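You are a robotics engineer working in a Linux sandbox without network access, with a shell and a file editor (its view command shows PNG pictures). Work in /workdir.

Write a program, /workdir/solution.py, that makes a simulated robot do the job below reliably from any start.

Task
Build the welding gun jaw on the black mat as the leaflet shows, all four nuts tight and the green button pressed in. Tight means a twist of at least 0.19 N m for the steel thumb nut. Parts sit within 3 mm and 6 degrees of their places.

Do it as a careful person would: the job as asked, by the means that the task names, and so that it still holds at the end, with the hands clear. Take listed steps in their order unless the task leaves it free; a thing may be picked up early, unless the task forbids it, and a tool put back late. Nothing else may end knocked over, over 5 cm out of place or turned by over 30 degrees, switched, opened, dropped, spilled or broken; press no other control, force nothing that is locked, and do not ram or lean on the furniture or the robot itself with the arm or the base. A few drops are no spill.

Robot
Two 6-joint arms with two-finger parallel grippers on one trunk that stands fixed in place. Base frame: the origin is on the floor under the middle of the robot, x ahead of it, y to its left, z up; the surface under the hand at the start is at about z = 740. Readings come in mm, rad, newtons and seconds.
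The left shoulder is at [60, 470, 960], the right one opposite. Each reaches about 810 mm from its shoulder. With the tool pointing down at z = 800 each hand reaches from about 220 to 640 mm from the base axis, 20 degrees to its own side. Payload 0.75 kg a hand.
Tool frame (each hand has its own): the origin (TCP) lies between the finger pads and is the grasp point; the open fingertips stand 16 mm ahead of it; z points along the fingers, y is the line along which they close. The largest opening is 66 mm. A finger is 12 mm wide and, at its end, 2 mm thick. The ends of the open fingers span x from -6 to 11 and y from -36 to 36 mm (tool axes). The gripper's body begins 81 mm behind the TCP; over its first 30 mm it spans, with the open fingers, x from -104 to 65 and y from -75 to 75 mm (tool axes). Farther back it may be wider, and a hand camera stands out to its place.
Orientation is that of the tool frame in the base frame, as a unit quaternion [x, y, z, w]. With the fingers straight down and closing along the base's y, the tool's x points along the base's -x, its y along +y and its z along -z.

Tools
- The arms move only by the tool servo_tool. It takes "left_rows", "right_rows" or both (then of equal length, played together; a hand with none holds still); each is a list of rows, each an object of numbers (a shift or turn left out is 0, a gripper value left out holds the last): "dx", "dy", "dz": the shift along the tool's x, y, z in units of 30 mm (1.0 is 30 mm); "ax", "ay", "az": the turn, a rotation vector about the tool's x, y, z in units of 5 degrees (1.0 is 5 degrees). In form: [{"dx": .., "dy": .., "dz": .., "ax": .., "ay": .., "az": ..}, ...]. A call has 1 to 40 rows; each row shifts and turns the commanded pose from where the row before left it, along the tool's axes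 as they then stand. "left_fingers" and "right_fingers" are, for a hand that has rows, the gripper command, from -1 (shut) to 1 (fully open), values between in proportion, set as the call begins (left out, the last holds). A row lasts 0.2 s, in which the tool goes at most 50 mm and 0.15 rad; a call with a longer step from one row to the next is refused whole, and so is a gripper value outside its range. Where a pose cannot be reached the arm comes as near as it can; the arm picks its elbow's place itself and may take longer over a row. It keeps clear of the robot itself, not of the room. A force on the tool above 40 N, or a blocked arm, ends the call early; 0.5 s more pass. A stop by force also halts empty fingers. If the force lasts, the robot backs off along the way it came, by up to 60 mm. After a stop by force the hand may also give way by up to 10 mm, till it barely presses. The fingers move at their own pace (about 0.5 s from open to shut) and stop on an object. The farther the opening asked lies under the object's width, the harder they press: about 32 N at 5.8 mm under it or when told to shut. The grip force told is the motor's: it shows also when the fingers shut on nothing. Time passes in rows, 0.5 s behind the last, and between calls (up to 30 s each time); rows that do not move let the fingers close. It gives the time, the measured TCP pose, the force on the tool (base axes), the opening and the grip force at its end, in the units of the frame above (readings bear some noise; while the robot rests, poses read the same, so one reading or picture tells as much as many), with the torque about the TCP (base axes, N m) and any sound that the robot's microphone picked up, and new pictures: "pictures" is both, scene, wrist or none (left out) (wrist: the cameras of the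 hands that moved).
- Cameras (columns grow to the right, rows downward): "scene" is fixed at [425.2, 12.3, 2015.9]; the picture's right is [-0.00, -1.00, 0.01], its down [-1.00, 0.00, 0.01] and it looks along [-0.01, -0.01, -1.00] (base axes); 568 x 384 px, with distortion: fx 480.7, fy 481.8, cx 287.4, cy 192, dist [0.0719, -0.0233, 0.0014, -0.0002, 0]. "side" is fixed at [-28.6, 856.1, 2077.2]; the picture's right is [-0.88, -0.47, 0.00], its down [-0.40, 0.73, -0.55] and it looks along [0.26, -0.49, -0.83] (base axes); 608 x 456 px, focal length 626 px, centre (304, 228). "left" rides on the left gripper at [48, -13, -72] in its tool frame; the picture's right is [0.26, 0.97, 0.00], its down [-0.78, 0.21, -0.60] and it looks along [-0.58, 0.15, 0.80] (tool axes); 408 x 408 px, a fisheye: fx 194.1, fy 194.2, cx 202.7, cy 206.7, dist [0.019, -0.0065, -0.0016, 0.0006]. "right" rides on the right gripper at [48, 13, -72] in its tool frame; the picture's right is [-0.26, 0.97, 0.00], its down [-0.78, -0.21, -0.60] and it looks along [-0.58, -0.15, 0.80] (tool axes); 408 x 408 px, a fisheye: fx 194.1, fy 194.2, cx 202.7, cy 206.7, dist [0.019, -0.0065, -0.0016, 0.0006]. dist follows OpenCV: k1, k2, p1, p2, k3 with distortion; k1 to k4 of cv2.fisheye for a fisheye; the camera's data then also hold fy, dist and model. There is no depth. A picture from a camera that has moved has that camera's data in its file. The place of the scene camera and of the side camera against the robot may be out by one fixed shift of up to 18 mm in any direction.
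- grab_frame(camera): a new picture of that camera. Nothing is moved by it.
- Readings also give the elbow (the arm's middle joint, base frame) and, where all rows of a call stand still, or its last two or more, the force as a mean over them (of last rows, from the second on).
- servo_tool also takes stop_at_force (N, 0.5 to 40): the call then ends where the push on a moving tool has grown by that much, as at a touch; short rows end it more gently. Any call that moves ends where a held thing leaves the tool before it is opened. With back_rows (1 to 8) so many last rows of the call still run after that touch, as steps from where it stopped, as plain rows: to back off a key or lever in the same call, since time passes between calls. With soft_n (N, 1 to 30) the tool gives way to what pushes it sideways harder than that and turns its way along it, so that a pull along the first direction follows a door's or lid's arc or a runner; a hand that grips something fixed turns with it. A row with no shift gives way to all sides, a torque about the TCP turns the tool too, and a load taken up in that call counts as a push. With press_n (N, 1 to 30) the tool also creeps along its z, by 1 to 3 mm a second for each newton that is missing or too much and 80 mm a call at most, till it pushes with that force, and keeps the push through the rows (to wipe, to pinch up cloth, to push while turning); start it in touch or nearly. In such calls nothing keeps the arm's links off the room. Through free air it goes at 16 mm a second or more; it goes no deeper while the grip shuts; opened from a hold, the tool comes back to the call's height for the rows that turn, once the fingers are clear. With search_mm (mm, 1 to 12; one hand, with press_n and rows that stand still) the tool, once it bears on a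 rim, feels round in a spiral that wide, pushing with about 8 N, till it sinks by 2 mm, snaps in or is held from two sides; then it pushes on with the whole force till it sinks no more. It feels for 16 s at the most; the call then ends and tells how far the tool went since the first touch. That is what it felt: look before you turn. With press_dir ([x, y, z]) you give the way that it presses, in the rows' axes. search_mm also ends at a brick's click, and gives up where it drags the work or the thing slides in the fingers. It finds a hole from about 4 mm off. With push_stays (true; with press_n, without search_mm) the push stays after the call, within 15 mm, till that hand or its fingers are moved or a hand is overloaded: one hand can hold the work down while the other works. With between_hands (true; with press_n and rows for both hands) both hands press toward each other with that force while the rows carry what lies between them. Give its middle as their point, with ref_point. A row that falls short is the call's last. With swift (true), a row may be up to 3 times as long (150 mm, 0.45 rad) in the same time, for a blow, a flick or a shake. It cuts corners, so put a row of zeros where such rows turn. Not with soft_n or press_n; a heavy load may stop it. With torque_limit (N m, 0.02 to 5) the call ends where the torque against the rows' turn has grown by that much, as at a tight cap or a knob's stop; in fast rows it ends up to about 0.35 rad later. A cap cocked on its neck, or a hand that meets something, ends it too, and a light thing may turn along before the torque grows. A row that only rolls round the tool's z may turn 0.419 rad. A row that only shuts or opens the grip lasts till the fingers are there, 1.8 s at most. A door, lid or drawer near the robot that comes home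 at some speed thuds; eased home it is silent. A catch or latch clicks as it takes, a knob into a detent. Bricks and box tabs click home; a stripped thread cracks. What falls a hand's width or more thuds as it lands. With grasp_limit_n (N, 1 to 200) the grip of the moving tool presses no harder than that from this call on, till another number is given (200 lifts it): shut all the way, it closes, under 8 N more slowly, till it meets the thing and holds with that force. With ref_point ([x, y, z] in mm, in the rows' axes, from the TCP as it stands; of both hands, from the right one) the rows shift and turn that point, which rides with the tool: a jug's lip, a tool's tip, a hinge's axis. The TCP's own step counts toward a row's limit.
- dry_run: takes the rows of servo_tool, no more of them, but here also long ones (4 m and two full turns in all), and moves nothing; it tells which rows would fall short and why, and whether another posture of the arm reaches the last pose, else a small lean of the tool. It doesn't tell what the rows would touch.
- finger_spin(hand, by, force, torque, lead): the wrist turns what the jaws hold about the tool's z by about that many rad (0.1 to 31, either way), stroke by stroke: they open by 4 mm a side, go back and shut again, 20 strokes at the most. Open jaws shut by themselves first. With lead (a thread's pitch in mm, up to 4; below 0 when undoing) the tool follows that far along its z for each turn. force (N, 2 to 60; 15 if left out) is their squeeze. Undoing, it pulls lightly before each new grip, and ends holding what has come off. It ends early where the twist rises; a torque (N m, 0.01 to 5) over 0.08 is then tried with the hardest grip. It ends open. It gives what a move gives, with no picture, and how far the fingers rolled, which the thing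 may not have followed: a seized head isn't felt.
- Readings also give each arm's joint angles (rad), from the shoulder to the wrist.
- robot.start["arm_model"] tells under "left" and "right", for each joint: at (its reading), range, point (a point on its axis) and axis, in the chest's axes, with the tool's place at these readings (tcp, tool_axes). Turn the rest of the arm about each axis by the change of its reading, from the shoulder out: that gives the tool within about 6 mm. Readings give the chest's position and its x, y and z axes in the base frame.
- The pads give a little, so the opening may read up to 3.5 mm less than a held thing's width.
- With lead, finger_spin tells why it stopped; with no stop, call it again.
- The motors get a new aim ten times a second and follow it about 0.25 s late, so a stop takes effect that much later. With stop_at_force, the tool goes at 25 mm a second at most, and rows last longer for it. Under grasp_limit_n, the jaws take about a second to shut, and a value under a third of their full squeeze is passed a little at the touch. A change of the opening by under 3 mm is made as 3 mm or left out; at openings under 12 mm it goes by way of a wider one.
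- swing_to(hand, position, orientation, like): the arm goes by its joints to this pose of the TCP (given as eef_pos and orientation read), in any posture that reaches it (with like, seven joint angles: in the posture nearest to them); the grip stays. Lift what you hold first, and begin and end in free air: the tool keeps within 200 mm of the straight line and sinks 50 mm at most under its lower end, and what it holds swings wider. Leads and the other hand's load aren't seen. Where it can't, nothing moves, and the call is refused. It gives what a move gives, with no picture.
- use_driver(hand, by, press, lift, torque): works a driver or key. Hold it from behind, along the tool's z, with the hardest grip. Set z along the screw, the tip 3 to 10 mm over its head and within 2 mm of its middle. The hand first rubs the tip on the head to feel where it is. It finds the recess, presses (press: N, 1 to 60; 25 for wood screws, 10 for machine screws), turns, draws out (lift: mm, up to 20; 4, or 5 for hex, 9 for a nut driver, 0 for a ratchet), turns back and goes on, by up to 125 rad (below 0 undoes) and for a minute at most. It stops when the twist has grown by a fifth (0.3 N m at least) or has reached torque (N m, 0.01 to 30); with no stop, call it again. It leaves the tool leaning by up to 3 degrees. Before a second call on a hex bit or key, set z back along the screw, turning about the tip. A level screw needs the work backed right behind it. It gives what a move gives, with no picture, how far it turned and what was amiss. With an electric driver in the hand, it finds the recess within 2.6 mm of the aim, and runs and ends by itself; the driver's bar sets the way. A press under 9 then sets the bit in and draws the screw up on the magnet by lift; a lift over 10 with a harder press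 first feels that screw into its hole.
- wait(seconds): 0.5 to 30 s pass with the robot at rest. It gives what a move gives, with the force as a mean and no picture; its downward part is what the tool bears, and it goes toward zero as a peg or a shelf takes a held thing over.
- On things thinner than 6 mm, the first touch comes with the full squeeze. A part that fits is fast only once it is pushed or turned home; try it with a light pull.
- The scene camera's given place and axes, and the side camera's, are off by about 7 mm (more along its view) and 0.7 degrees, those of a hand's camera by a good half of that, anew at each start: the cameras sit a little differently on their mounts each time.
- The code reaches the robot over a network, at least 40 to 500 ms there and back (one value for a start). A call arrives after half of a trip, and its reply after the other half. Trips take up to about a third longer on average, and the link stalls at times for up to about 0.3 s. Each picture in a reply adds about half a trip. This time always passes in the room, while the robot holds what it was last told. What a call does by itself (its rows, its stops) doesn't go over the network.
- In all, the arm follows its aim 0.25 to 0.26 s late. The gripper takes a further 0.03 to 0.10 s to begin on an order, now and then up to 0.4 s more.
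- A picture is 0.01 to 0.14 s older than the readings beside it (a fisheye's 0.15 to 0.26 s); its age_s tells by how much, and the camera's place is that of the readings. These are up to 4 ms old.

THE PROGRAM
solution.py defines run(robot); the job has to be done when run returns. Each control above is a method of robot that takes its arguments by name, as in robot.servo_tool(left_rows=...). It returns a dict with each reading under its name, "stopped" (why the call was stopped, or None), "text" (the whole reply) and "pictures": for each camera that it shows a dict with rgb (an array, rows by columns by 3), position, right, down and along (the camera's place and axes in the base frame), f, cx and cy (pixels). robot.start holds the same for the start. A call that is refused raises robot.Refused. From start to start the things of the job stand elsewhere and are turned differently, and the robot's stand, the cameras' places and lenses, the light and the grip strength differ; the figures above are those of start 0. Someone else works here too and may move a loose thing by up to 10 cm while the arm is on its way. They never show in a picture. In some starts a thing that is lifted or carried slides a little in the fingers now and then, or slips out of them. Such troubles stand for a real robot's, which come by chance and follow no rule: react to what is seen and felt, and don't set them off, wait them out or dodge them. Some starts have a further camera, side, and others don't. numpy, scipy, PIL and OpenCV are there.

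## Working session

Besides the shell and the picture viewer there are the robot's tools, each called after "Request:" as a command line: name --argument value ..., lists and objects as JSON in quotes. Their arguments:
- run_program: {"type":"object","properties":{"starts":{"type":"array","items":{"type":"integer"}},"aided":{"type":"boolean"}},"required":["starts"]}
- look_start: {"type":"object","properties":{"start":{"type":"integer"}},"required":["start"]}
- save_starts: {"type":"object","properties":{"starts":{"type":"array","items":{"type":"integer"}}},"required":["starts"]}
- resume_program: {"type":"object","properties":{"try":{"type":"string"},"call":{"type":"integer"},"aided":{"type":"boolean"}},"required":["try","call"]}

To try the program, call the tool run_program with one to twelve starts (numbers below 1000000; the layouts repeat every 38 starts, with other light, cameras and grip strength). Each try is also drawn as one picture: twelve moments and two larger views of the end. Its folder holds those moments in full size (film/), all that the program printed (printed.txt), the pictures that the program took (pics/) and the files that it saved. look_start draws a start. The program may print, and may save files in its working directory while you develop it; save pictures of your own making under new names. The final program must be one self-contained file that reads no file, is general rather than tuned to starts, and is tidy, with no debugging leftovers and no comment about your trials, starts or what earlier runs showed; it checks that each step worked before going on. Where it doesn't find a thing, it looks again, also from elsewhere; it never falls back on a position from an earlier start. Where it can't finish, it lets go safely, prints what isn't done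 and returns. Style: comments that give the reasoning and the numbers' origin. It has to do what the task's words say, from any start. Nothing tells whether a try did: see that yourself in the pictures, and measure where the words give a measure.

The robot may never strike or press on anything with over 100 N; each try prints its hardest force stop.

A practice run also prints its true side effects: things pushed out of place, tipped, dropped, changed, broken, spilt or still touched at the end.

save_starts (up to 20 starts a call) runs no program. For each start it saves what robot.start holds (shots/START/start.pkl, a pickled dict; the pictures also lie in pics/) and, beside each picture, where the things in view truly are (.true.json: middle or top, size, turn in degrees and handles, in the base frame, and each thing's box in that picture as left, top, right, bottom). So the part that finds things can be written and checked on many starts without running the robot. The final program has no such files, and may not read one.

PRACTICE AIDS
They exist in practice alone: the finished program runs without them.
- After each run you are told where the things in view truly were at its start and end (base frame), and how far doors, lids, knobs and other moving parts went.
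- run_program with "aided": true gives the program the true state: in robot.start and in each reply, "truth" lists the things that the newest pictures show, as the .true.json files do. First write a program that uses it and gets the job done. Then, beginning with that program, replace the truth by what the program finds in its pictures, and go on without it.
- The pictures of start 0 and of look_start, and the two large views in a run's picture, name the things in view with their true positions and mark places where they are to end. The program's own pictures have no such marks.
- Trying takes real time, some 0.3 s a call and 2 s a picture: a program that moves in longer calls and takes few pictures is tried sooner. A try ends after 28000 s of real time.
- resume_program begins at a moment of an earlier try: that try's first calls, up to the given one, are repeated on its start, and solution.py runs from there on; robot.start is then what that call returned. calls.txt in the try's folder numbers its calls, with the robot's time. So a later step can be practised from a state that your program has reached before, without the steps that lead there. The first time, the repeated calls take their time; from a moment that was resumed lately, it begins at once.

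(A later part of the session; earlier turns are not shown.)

```bash
cd /workdir; wc -l src/*; cat src/a_geometry.py src/b_camera.py src/c_parts.py src/d_belief.py
```

```text
   266 src/a_geometry.py
   155 src/b_camera.py
   130 src/c_parts.py
   225 src/d_belief.py
   322 src/e_arm.py
   122 src/f_eyes.py
   558 src/g_finder.py
   281 src/h_planner.py
   356 src/i_hands.py
   632 src/j_build.py
    12 src/k_main.py
  3059 total
import itertools
from collections import namedtuple

import cv2
import numpy as np
from scipy.spatial import ConvexHull

# ----------------------------------------------------------------------------------------------
# Rigid motions. Lengths are mm, angles rad, poses 4 x 4 matrices.
# ----------------------------------------------------------------------------------------------
X, Y, Z = np.eye(3)
DEG = np.pi / 180
TABLE = 740.0  # the bench top, from the task's description


def norm(v):
    return np.linalg.norm(v, axis=-1)


def unit(v):
    v = np.asarray(v, float)
    return v / (norm(v)[..., None] + 1e-12)


def wrap(angle):
    return (angle + np.pi) % (2 * np.pi) - np.pi


def rot(v):
    return cv2.Rodrigues(np.asarray(v, float))[0]


def rotvec(R):
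    v = np.array([R[2, 1] - R[1, 2], R[0, 2] - R[2, 0], R[1, 0] - R[0, 1]]) / 2
    s, c = norm(v), (np.trace(R[:3, :3]) - 1) / 2
    if s < 1e-6 and c < 0:
        return cv2.Rodrigues(np.ascontiguousarray(R[:3, :3]))[0].ravel()
    return v * (np.arctan2(s, c) / s if s > 1e-12 else 1.0)


def angle_between(a, b):
    return np.arctan2(norm(np.cross(a, b)), np.dot(a, b))


def turn_onto(a, b):
    """The least rotation that takes direction a onto b."""
    axis = np.cross(a, b)
    if norm(axis) < 1e-9:
        axis = np.cross(a, X if abs(unit(a)[0]) < 0.9 else Y)
    return rot(unit(axis) * angle_between(a, b))


def pose(p=(0, 0, 0), R=None):
    T = np.eye(4)
    T[:3, 3] = p
    if R is not None:
        T[:3, :3] = R
    return T


def flat_pose(x, y, z, yaw=0.0):
    return pose((x, y, z), rot(Z * yaw))


def inverse(T):
    return pose(-T[:3, :3].T @ T[:3, 3], T[:3, :3].T)


def apply(T, points):
    return np.asarray(points, float) @ T[:3, :3].T + T[:3, 3]


def shifted(T, by):
    return pose(T[:3, 3] + by, T[:3, :3])


def nudged(T, step):
    """T shifted by step[:3] and turned by step[3:] about its own origin, in the outer axes."""
    return pose(T[:3, 3] + step[:3], rot(step[3:]) @ T[:3, :3])


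def gap(T, U):
    """The step for which nudged(T, step) is U."""
    return np.r_[U[:3, 3] - T[:3, 3], rotvec(U[:3, :3] @ T[:3, :3].T)]


def heading(T):
    return np.arctan2(T[1, 0], T[0, 0])


def cross_matrix(v):
    return np.array([[0, -v[2], v[1]], [v[2], 0, -v[0]], [-v[1], v[0], 0.0]])


# ----------------------------------------------------------------------------------------------
# Shapes: unions of convex solids, with the lines that a camera sees of them.
# ----------------------------------------------------------------------------------------------
class Piece:
    """One convex solid or one mark on a face.

    planes: rows (n, d), inside where n.x <= d.   creases: rows (point, tangent, n1, n2) along the
    edges between two faces.   limbs: rows (axis point, axis, radius) of round walls, whose outline
    depends on the viewer.   skin: rows (point, normal) on the surface.
    """

    def __init__(self, paint, planes=None, creases=(), limbs=(), skin=(), bore=None):
        self.paint, self.planes, self.bore = paint, planes, bore
        self.creases = np.vstack(creases) if len(creases) else np.zeros((0, 12))
        self.limbs = np.vstack(limbs) if len(limbs) else np.zeros((0, 7))
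        self.skin = np.vstack(skin) if len(skin) else np.zeros((0, 6))


def columns(points, *others):
    return np.hstack([points] + [np.broadcast_to(o, (len(points), np.shape(o)[-1])) for o in others])


def along(a, b, step, least=1):
    n = max(least, int(norm(b - a) / step + 0.37))
    return a + (np.arange(n)[:, None] + 0.5) / n * (b - a)


def circle(axis, n):
    u = unit(np.cross(axis, Y if abs(axis[1]) < 0.9 else X))
    a = (np.arange(n)[:, None] + 0.5) * 2 * np.pi / n
    return np.cos(a) * u + np.sin(a) * np.cross(axis, u)


def prism(lower, upper, paint, step=4.0):
    """The solid between two level, convex, anticlockwise rings of corners."""
    lower, upper = np.array(lower, float), np.array(upper, float)
    sides = unit(np.cross(np.roll(lower, -1, 0) - lower, upper - lower))
    planes = np.vstack([np.c_[sides, (sides * lower).sum(1)], [*Z, upper[0, 2]], [*-Z, -lower[0, 2]]])
    creases, skin = [], []
    for i, side in enumerate(sides):
        j = (i + 1) % len(sides)
        for ring, face in ((lower, -Z), (upper, Z)):
            creases.append(columns(along(ring[i], ring[j], step), unit(ring[j] - ring[i]), side, face))
        creases.append(columns(along(lower[i], upper[i], step), unit(upper[i] - lower[i]), side, sides[i - 1]))
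        for a in along(lower[i], upper[i], 1.5 * step):
            b = lower[j] + (upper[j] - lower[j]) * (a[2] - lower[0, 2]) / (upper[0, 2] - lower[0, 2])
            skin.append(columns(along(a, b, 1.5 * step), side))
    for ring, face in ((lower, -Z), (upper, Z)):
        low, high = ring.min(0), ring.max(0)
        grid = (along(low * X, high * X, 1.5 * step)[:, None] + along(low * Y, high * Y, 1.5 * step)).reshape(-1, 3) + low * Z
        skin.append(columns(grid[(grid @ sides.T < planes[:-2, 3] - 1).all(1)], face))
    return Piece(paint, planes, creases, skin=skin)


def slab(outline, z0, z1, paint, step=4.0):
    return prism([(x, y, z0) for x, y in outline], [(x, y, z1) for x, y in outline], paint, step)


def rectangle(x0, x1, y0, y1, z):
    y0, y1 = sorted((y0, y1))
    return [(x0, y0, z), (x1, y0, z), (x1, y1, z), (x0, y1, z)]


def box(x0, x1, y0, y1, z0, z1, paint, step=4.0):
    return prism(rectangle(x0, x1, y0, y1, z0), rectangle(x0, x1, y0, y1, z1), paint, step)


def rod(a, b, radius, paint, rims=(True, True), step=2.5):
    a, b = np.array(a, float), np.array(b, float)
    axis = unit(b - a)
    sides = circle(axis, 10)
    planes = np.vstack([np.c_[sides, sides @ a + radius * np.cos(np.pi / 10)], [*axis, axis @ b], [*-axis, -axis @ a]])
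    out = circle(axis, max(12, int(2 * np.pi * radius / step + 0.37)))
    creases, skin = [], [columns(c + radius * sides, sides) for c in along(a, b, 2 * step)]
    for end, face, has_rim in ((a, -axis, rims[0]), (b, axis, rims[1])):
        if has_rim:
            creases.append(columns(end + radius * out, np.cross(axis, out), out, face))
            skin += [columns(end + share * radius * sides, face) for share in (0.3, 0.78)]
    return Piece(paint, planes, creases, [columns(along(a, b, step, 2), axis, [radius])], skin)


def post(x, y, z0, z1, diameter, paint, rims=(True, True)):
    return rod((x, y, z0), (x, y, z1), diameter / 2, paint, rims)


def tube(path, radius, paint):
    return [rod(a, b, radius, paint, (False, False), 4.0) for a, b in zip(path, path[1:])]


def hole(x, y, z0, z1, diameter, through=True):
    out = circle(Z, max(12, int(np.pi * diameter / 2.5 + 0.37)))
    faces = ((z1, Z), (z0, -Z)) if through else ((z1, Z),)
    creases = [columns((x, y, z) + diameter / 2 * out, np.cross(Z, out), n, n) for z, n in faces]
    return Piece("hole", creases=creases, bore=(x, y, z0, z1, diameter / 2))


def lump(points, paint):
    """The convex hull of some points, as an obstacle without lines of its own."""
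    faces = ConvexHull(points).equations * [1, 1, 1, -1]
    _, first = np.unique(np.round(faces, 4), axis=0, return_index=True)
    piece = Piece(paint, faces[first])
    piece.corners = np.array(points, float)
    return piece


class Shape:
    def __init__(self, *pieces):
        self.pieces = pieces
        self.bores = [p.bore for p in pieces if p.bore]
        self.creases = np.vstack([p.creases for p in pieces])
        self.limbs = np.vstack([p.limbs for p in pieces])
        self.crease_piece = np.concatenate([np.full(len(p.creases), i) for i, p in enumerate(pieces)])
        self.limb_piece = np.concatenate([np.full(len(p.limbs), i) for i, p in enumerate(pieces)])
        solids = [p.planes for p in pieces if p.planes is not None]
        most = max(map(len, solids))
        self.planes = np.array([np.vstack([s, np.repeat(s[:1], most - len(s), 0)]) for s in solids])
        skin = np.vstack([p.skin for p in pieces])
        paint = np.concatenate([np.full(len(p.skin), p.paint, object) for p in pieces])
        bare = self.depth(skin[:, :3] + 0.8 * skin[:, 3:]) > 0
        for x, y, _, _, radius in self.bores:
            bare &= norm(skin[:, :2] - (x, y)) > radius + 0.7
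        self.skin, self.paint = skin[bare], paint[bare]
        self.cloud = np.vstack([skin[:, :3], self.creases[:, :3]] + [getattr(p, "corners", np.zeros((0, 3))) for p in pieces])
        self.middle = (self.cloud.min(0) + self.cloud.max(0)) / 2
        self.radius = norm(self.cloud - self.middle).max()

    def depth(self, points):
        """Distance to the nearest solid, below zero inside (an underestimate off corners)."""
        heights = points @ self.planes[..., :3].reshape(-1, 3).T - self.planes[..., 3].ravel()
        return heights.reshape(len(points), *self.planes.shape[:2]).max(2).min(1)

    def sunk(self, points, depth):
        """Which points lie at least this deep in a solid (below zero: that near to one), and not in a hole."""
        inside = self.depth(points) < -depth
        for x, y, _, _, radius in self.bores:
            inside &= norm(points[:, :2] - (x, y)) > radius + depth
        return inside

    def hides(self, points, eye, margin=-0.35):
        """Which points lie behind or in a solid as seen from eye (all in the shape's frame)."""
        hidden = np.zeros(len(points), bool)
        sight = eye - points
        share = np.clip(((self.middle - points) * sight).sum(1) / (sight ** 2).sum(1), 0, 1)
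        near = norm(points + share[:, None] * sight - self.middle) < self.radius + abs(margin) + 1
        if near.any():
            normals, size = self.planes[..., :3].reshape(-1, 3).T, (near.sum(), *self.planes.shape[:2])
            room = (self.planes[..., 3].ravel() + margin - points[near] @ normals).reshape(size)
            rate = (sight[near] @ normals).reshape(size)
            share = room / np.where(np.abs(rate) < 1e-9, 1e-9, rate)
            enters = np.where(rate < -1e-9, share, 0).max(2)
            leaves = np.where(rate >= -1e-9, share, 1).min(2)
            hidden[near] = (np.maximum(enters, 0) < np.minimum(leaves, 1)).any(1)
        return hidden

    def lines(self, eye):
        """Points, tangents, outward directions, piece numbers and is-outline flags facing eye."""
        P, T, N1, N2 = np.split(self.creases, 4, 1)
        sight = unit(eye - P)
        front1, front2 = (sight * N1).sum(1) > 0.02, (sight * N2).sum(1) > 0.02
        C, A, r = self.limbs[:, :3], self.limbs[:, 3:6], self.limbs[:, 6:]
        towards = eye - C
        towards -= (towards * A).sum(1, keepdims=True) * A
        sine = np.minimum(r / (norm(towards)[:, None] + 1e-9), 1)
        forward, aside = unit(towards) * sine, np.cross(A, unit(towards)) * np.sqrt(1 - sine ** 2)
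        outside = sine[:, 0] < 0.9
        return dict(
            points=np.vstack([P, C + r * (forward + aside), C + r * (forward - aside)]),
            tangents=np.vstack([T, A, A]),
            outward=np.vstack([N1 + N2, forward + aside, forward - aside]),
            piece=np.r_[self.crease_piece, self.limb_piece, self.limb_piece],
            outline=np.r_[front1 != front2, outside, outside],
            facing=np.r_[front1 | front2, outside, outside])


# ----------------------------------------------------------------------------------------------
# Pictures
# ----------------------------------------------------------------------------------------------
def some(table, keep):
    return {name: column[keep] for name, column in table.items()}


def log_colours(rgb):
    logs = np.log(rgb.astype(np.float32) + 8)
    return logs @ np.array([[1, -1, 0], [0, -1, 1], [1 / 3] * 3], np.float32).T


def edge_field(tones, clarity):
    """Clarity times (cos, sin) of twice the edge's direction at each pixel, thinned to the edge's middle."""
    gx, gy = (cv2.Sobel(tones, cv2.CV_32F, dx, 1 - dx, ksize=3) / 8 for dx in (1, 0))
    xx, yy, xy = (gx * gx).sum(-1), (gy * gy).sum(-1), (gx * gy).sum(-1)
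    power = xx + yy + 1e-6
    weight = clarity(np.sqrt(power)) / cv2.dilate(power, np.ones((3, 3)))
    return np.stack([(xx - yy) * weight, 2 * xy * weight], -1).astype(np.float32)


def doubled(directions):
    x, y = np.moveaxis(directions, -1, 0)
    return np.stack([x * x - y * y, 2 * x * y], -1)


class View:
    """A picture with its lens and its pose T (columns: right, down, along)."""
    # Brightness and two colour differences; colour counts double, since shadows hardly change it.
    MIX = np.array([[0.33, 0.34, 0.33], [1.0, 0.0, -1.0], [-0.6, 1.2, -0.6]], np.float32)

    def __init__(self, picture):
        self.rgb = np.asarray(picture["rgb"])
        self.told = pose(picture["position"], self.nearest_rotation(picture))
        self.frame = None  # the filter's estimate of the pose, once there is one
        self.used = set()  # the things whose edges in this picture the filter has had
        self.focal = np.array([picture["f"], picture.get("fy", picture["f"])])
        self.centre = np.array([picture["cx"], picture["cy"]])
        self.fisheye = picture.get("model") == "fisheye"
        self.dist = np.asarray(picture.get("dist", np.zeros(5)), float)
        self.screens = []  # (shape, pose in the camera's frame, margin) of the camera's own gripper
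        self.tones = self.rgb.astype(np.float32) @ self.MIX.T
        # Most of a picture is even, so its usual slope is the grain that an edge has to stand out of.
        middle = cv2.blur(self.tones[40:200, 100:300], (3, 1))
        self.grain = float(np.percentile(norm(middle[2:] - middle[:-2]) / 2, 40))

    @staticmethod
    def nearest_rotation(picture):
        u, _, vt = np.linalg.svd(np.array([picture["right"], picture["down"], picture["along"]], float).T)
        return u @ vt

    @property
    def T(self):
        return self.told if self.frame is None else self.frame.T

    @property
    def eye(self):
        return self.T[:3, 3]

    def pixels(self, points):
        T = self.T
        q = (points - T[:3, 3]) @ T[:3, :3]
        k = self.dist
        if self.fisheye:
            r = np.hypot(q[..., 0], q[..., 1]) + 1e-9
            t = np.minimum(np.arctan2(r, q[..., 2]), 1.5)
            t2 = t * t
            xy = q[..., :2] * (t * (1 + t2 * (k[0] + t2 * (k[1] + t2 * (k[2] + t2 * k[3])))) / r)[..., None]
        else:
            x, y = (np.clip(q[..., i] / np.maximum(q[..., 2], 1), -1.2, 1.2) for i in (0, 1))
            r2 = x * x + y * y
            s = 1 + r2 * (k[0] + r2 * (k[1] + r2 * k[4]))
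            xy = np.stack([x * s + 2 * k[2] * x * y + k[3] * (r2 + 2 * x * x),
                           y * s + k[2] * (r2 + 2 * y * y) + 2 * k[3] * x * y], -1)
        return xy * self.focal + self.centre

    def rays(self, pixels):
< truncated lines 359-511 >
...e(95, 0, 0, 17.6, 13.8)]
                + copper([(135, 0), (252, 0), (261, 4), (264, 13)], (264, 27)),
                grips=[pinch((106, 0, 9), 30), pinch((80, 0, 9), 30, 1), pinch((126, 0, 9), 30, 1)], mass=0.42)
HOOKED = Kind("hooked arm", [slab([(-71, -16), (31, -16), (35, -12), (35, 12), (31, 16), (-71, 16), (-75, 12), (-75, -12)], 0, 17.6, "steel"),
                             hole(0, 0, 0, 17.6, 18.6), box(-11, 11, 15, 60, 0, 5.8, "steel"), hole(0, 50, 0, 5.8, 6.3)]
              + copper([(35, 0), (52, 2), (80, 28), (96, 35), (114, 37), (130, 31), (140, 20), (141, 8)], (141, -7)),
              grips=[pinch((23, 0, 9), 32), pinch((0, 31, 3), 22, 1, yaw=90)], mass=0.4)
CYLINDER = Kind("air cylinder", [box(16, 26, -13.5, 13.5, 0, 27.4, "black", 3), box(26, 77, -12.3, 12.3, 1.4, 26, "steel", 3),
                                 box(77, 87.5, -13.5, 13.5, 0, 27.4, "black", 3), post(0, 0, 0, 11.5, 21.8, "black"), hole(0, 0, 0, 11.5, 9.6),
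                                 post(125, 0, 12, 20, 17, "steel"), hole(125, 0, 12, 20, 8), rod((87.5, 0, 15), (117, 0, 15), 2.9, "steel", (False, False))],
                # It may lie on any of its four sides. Held by the round rod, it can be rolled from one to the next.
                grips=[pinch((x, 0, 13.7), 25, abs(x - 52) / 100, roll=roll) for x in (52, 44, 60) for roll in (0, 90, 180, 270)]
                + [pinch((99, 0, 15), 5.8, 1.2, roll=roll) for roll in (45, 135, 225, 315)] + [pinch((0, 0, 6), 21.8, 1.2, yaw) for yaw in (-30, 30)],
                rests=[rot(X * a * np.pi / 2) for a in (0, 1, -1, 2)], mass=0.12)
TOP = Kind("handle plate", [slab(PLATE, 0, 7.7, "blue"), box(31.4, 86.6, 39, 57.2, 7.7, 38.5, "black"), hole(*BUTTON_HOLE, 0, 7.7, 12.2)]
           + [hole(x, y, 0, 7.7, 8.6) for x, y in STUDS.values()], grips=[pinch((59, 48, 23), 19), pinch((59, 48, 23), 55.5, 0.4, yaw=90)], mass=0.4)
WHITE_WASHER = turned("white washer", 2, [(0, 6, 48)], 18.4, "white")
BROWN_WASHER = turned("brown washer", 2, [(0, 5, 24)], 9, "brown")
BUSH = turned("brass bush", 1, [(0, 29.5, 17.5)], 8.6, "brass")
SLEEVE = turned("white sleeve", 2, [(0, 29.7, 12.7)], 8, "white")
SPACER = turned("black spacer", 1, [(0, 17.6, 17.5)], 9, "black")
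NUT = turned("thumb nut", 4, [(0, 4.6, 17), (4.6, 15.4, 24.2)], 9, "steel")
PIN = turned("link pin", 1, [(0, 14, 5.6), (14, 22.6, 13.6)], None, "steel")
BUTTON = turned("green button", 1, [(0, 6.8, 11.3), (6.8, 17, 19.6)], None, "green")
SMALL = (BUSH, SLEEVE, SPACER, NUT, PIN, BUTTON, WHITE_WASHER, BROWN_WASHER)
LARGE = (STRIP, STRAIGHT, HOOKED, CYLINDER, TOP)
MOVABLE = SMALL + LARGE

# The gripper in the tool frame, measured from its own camera and from the other hand's. The
# fingers (y from half the opening) taper to a tip 10 mm wide whose middle is at x = 3.4.
TIP_Z, PAD_X = 17.8, 3.4
FINGERS = {side: Shape(prism(rectangle(-22.1, 19.8, side * 5.6, side * 26.8, -40), rectangle(-1.5, 8.3, 0, side * 1.9, TIP_Z), "black", 2.5),
                       rod((16.7, side * 6, -48.5), (16.7, side * 25.7, -48.5), 10.7, "black"),
                       box(-29, 21, side * 5.6, side * 26, -75, -40, "black", 8)) for side in (1, -1)}
BODY = Shape(box(-23, 23, -47, 47, -81, -64, "black", 9), box(-23, 23, -75, 75, -111, -81, "black", 9),
             box(-25, 25, -25, 25, -215, -111, "black", 12), box(-108, -23, -24, 24, -138, -78, "black", 12))
LENS_BOX = Shape(box(-12, 12, -12, 12, -24, -1, "black", 6))
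# The robot's own platform and its arms' feet in the base frame, as far out as dry_run keeps the hands from them.
PLATFORM = Shape(box(-300, 168, -610, 610, 770, 834, "black", 60), *(box(-50, 168, y - 175, y + 175, 834, 850, "black", 60) for y in (-470, 470)))

# How each paint looks beside the bench's wood: log(red / green), log(blue / green) and log brightness,
# less the wood's. Given are a face that looks up, a wall in the shade, and the scatter about them.
PAINTS = dict(
    wood=((0, 0, 0.08), (0.03, -0.04, -0.45), (0.04, 0.06, 0.15)),
    black=((-0.18, 0.29, -0.75), (0, 0.05, -1.9), (0.08, 0.14, 0.22)),
    blue=((-0.45, 0.6, -0.2), (-0.65, 0.72, -1.5), (0.13, 0.1, 0.25)),
    brass=((0, -0.42, 0), (0.18, -0.85, -0.9), (0.1, 0.17, 0.3)),
    brown=((0.15, 0.13, -0.38), (0.2, 0.03, -1.1), (0.07, 0.08, 0.2)),
    copper=((0.29, -0.16, -0.1), (0.37, -0.24, -0.7), (0.09, 0.11, 0.3)),
    green=((-0.97, -0.29, -0.5), (-0.66, -0.46, -1.3), (0.25, 0.18, 0.3)),
    grey=((-0.22, 0.32, 0.08), (-0.12, 0.23, -0.9), (0.04, 0.06, 0.15)),
    steel=((-0.21, 0.3, 0.42), (-0.03, 0.08, -0.55), (0.06, 0.09, 0.25)),
    white=((-0.2, 0.28, 0.4), (-0.1, 0.19, -0.35), (0.05, 0.07, 0.2)),
    paper=((-0.12, 0.17, 0.1), (-0.3, 0.35, -0.7), (0.08, 0.09, 0.25)))


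# ----------------------------------------------------------------------------------------------
# What is known: one Kalman filter over the arms' errors, the cameras' mounts and all things' poses
# ----------------------------------------------------------------------------------------------
def spread(mm, degrees):
    """Covariance of a pose from standard deviations (one number or three each)."""
    return np.diag(np.r_[np.broadcast_to(mm, 3), np.broadcast_to(degrees, 3) * DEG] ** 2)


def carry(lever):
    """Takes a small shift and turn at one point of a body to the point lever away."""
    M = np.eye(6)
    M[:3, 3:] = -cross_matrix(lever)
    return M


def both(R):
    return np.kron(np.eye(2), R)


class Frame:
    """An uncertain pose, given in a parent frame or in the base frame."""

    def __init__(self, belief, T, covariance, parent=None):
        self.belief, self.local, self.parent = belief, T, parent
        belief.add(self, covariance)

    @property
    def T(self):
        return self.local if self.parent is None else self.parent.T @ self.local

    def absorb(self, step):
        self.local = nudged(self.local, step)

    def slopes(self):
        """Shift and turn of this frame in the base frame for a step in the filter's state."""
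        if self.parent is None:
            J = np.zeros((6, len(self.belief.P)))
            J[:, self.slot] = np.eye(6)
            return J
        outer = self.parent.T
        J = carry(outer[:3, :3] @ self.local[:3, 3]) @ self.parent.slopes()
        J[:, self.slot] += both(outer[:3, :3])
        return J

    def slopes_against(self, other):
        return self.slopes() - carry(self.T[:3, 3] - other.T[:3, 3]) @ other.slopes()

    def hang_on(self, parent):
        """From now on this frame moves with parent (None: it stays where it is)."""
        T = self.T
        J = self.slopes() if parent is None else both(parent.T[:3, :3].T) @ self.slopes_against(parent)
        self.belief.replace(self, J)
        self.local, self.parent = T if parent is None else inverse(parent.T) @ T, parent

    def loosen(self, covariance):
        self.belief.P[self.slot, self.slot] += covariance

    def reset(self, T, covariance, parent=None):
        self.belief.replace(self, np.zeros((6, len(self.belief.P))))
        self.local, self.parent = T, parent
        self.loosen(covariance)


class Thing(Frame):
    def __init__(self, belief, kind, T, covariance, parent=None):
        super().__init__(belief, T, covariance, parent)
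        self.kind, self.shape = kind, kind.shape
        self.sure = True  # its pose is good enough to steady a picture by
        self.doubtful = False  # it may be a chance likeness
        self.built = False
        self.missed = 0  # how often the fingers have shut on nothing where it seemed to be

    @property
    def middle(self):
        return apply(self.T, self.shape.middle)

    @property
    def cloud(self):
        return apply(self.T, self.shape.cloud)

    def wobble(self, mm, degrees):
        """A covariance for this thing; a turned part's spin about its own axis never shows, so it gets none."""
        keep = np.eye(6)
        if self.kind.profile:
            keep[3:, 3:] -= np.outer(self.local[:3, 2], self.local[:3, 2])
        return keep @ spread(mm, degrees) @ keep


class Belief:
    def __init__(self):
        self.P = np.zeros((0, 0))
        self.members = []
        self.random = np.random.default_rng(0)

    def add(self, member, covariance):
        n = len(self.P)
        member.slot, member.prior = slice(n, n + len(covariance)), covariance
        self.P = np.pad(self.P, (0, len(covariance)))
        self.P[member.slot, member.slot] = covariance
        self.members.append(member)

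    def remove(self, member):
        self.members.remove(member)
        keep = np.delete(np.arange(len(self.P)), member.slot)
        self.P, n = self.P[np.ix_(keep, keep)], 0
        for other in self.members:
            size = other.slot.stop - other.slot.start
            other.slot, n = slice(n, n + size), n + size

    def replace(self, member, J):
        """The member's error becomes J times the present state's."""
        rows = J @ self.P
        rows[:, member.slot] = rows @ J.T
        self.P[member.slot], self.P[:, member.slot] = rows, rows.T

    def absorb(self, step):
        for member in self.members:
            member.absorb(step[member.slot])

    def observe(self, J, miss, sigma):
        """A direct measurement: J times the state's error equals miss, give or take sigma."""
        PJ = self.P @ J.T
        gain = np.linalg.solve(J @ PJ + np.diag(np.broadcast_to(sigma, len(J)) ** 2), PJ.T).T
        self.P -= gain @ PJ.T
        self.absorb(gain @ miss)

    def snapshot(self, frame):
        """A new frame that keeps frame's present pose, and still gains from all that is learned later."""
        copy = Frame(self, np.eye(4), np.zeros((6, 6)), frame)
        copy.hang_on(None)
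        return copy


class Match:
    """Fits the lines of some things to the edges in some pictures; keep() then teaches the filter.

    sightings: (view, thing, lines) triples. The unknowns are the shift and turn of each thing
    against each view, with the covariance that the filter gives them.
    """
    FLOOR = spread(0.12, 0.12)  # what lens and model errors leave open, however many edges agree

    def __init__(self, belief, sightings):
        self.belief, self.sightings = belief, sightings
        self.A = np.vstack([thing.slopes_against(view.frame) for view, thing, _ in sightings])
        self.C = self.A @ belief.P @ self.A.T
        self.steps = np.zeros(len(self.A))
        self.lay()

    def lay(self):
        """Projects the lines as the present steps have them."""
        self.laid = []
        for (view, thing, lines), step in zip(self.sightings, self.steps.reshape(-1, 6)):
            R, origin = rot(step[3:]), thing.T[:3, 3]
            arms = (lines["points"] - origin) @ R.T
            at, normals, g = view.across(origin + step[:3] + arms, lines["tangents"] @ R.T)
            # Points closer than 3 px see the same pixels; inner edges are fainter than outlines.
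            weights = np.minimum(1, norm(g)) * np.where(lines["outline"], 1, 0.7)
            self.laid.append((view, at, normals, np.c_[g, np.cross(arms, g)], weights))

    def search(self, width=1.0):
        """Random search through all that the covariance allows, narrowing round the best draws."""
        values, vectors = np.linalg.eigh(self.C * width ** 2)
        L = vectors * np.sqrt(np.maximum(values, 0))
        G = np.vstack([J @ L[6 * k:6 * k + 6] for k, (*_, J, _) in enumerate(self.laid)])
        _, sizes, basis = np.linalg.svd(G / np.sqrt(len(G)), full_matrices=False)
        basis = basis[sizes > 0.25][:12]
        if not len(basis) or norm(sizes) < 0.7:
            return
        G, reach = G @ basis.T, int(np.clip(3 * norm(sizes) + 3, 6, 36))
        pick = self.belief.random.permutation(len(G))[:500]
        offsets, clarity, weights = (np.concatenate(c)[pick] for c in zip(*(
            (*view.edges_near(at, normals, reach, 7), w) for view, at, normals, _, w in self.laid)))
        G, grid = G[pick].astype(np.float32), np.arange(-2 * reach, 2 * reach + 1, dtype=np.float32) / 2
        elite = np.zeros((1, len(basis)))
        blurs = np.geomspace(np.clip(norm(sizes) / 3, 1, 3), 0.8, 5)
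        for blur, count, jitter in zip(blurs, (2500, 900, 700, 500, 400), (1, 0.3, 0.15, 0.08, 0.04)):
            merit = (clarity[..., None] * np.exp(-0.5 * ((offsets[..., None] - grid) / blur) ** 2)).max(1)
            merit = (merit - merit.mean(1, keepdims=True)) * weights[:, None]
            draws = elite[np.arange(count) % len(elite)] + self.belief.random.normal(size=(count, len(basis))) * np.minimum(
                1, jitter * sizes[0] / sizes[:len(basis)]) ** 0.5 * jitter ** 0.5
            draws[:len(elite)] = elite
            cells = np.clip(np.rint(2 * draws.astype(np.float32) @ G.T).astype(np.int32) + 2 * reach, 0, 4 * reach)
            scores = merit[np.arange(len(G)), cells].sum(1) - 0.6 * (draws ** 2).sum(1)
            elite = draws[np.argsort(-scores)[:int(4 + 16 * jitter)]]
        self.steps = L @ basis.T @ elite[0]
        self.lay()

    def refine(self, blurs=(1.6, 1.2, 0.8, 0.6)):
        """Gauss-Newton steps on the nearest clear edges, those far off counting less and less."""
        size = len(self.C)
        for blur in blurs:
            self.H, self.b, self.support = np.zeros((size, size)), np.zeros(size), []
            for k, (view, at, normals, J, weights) in enumerate(self.laid):
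                offsets, clarity = view.edges_near(at, normals, 4, 3)
                best = (clarity * np.exp(-0.125 * (offsets / blur) ** 2)).argmax(1)[:, None]
                miss, clarity = (np.take_along_axis(a, best, 1)[:, 0] for a in (offsets, clarity))
                w = weights * clarity / (1 + (miss / blur) ** 2) ** 2 / 0.6 ** 2
                cell = slice(6 * k, 6 * k + 6)
                H, b = J.T @ (J * w[:, None]), J.T @ (w * (miss + J @ self.steps[cell]))
                soften = np.linalg.inv(np.eye(6) + H @ self.FLOOR)
                self.H[cell, cell], self.b[cell] = soften @ H, soften @ b
                self.support.append((weights @ (clarity * (abs(miss) < 1.2)), weights.sum()))
            self.pull = np.linalg.solve(np.eye(size) + self.H @ self.C, self.b)
            self.steps = self.C @ self.pull
            self.lay()
        return self

    def share(self, *things):
        """The share of the lines (of some things, or of all) that have a clear edge on them."""
        found, total = np.sum([s for s, (_, t, _) in zip(self.support, self.sightings) if t in things or not things], 0)
        return found / (total + 1e-9)

    def surprise(self):
        """How many standard deviations the fit lies from what was believed."""
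        return np.sqrt(max(self.pull @ self.steps, 0))

    def keep(self):
        PA = self.belief.P @ self.A.T
        P = self.belief.P - PA @ np.linalg.solve(np.eye(len(self.C)) + self.H @ self.C, self.H) @ PA.T
        self.belief.P = (P + P.T) / 2
        self.belief.absorb(PA @ self.pull)
        for view, thing, _ in self.sightings:
            view.used.add(thing)
```

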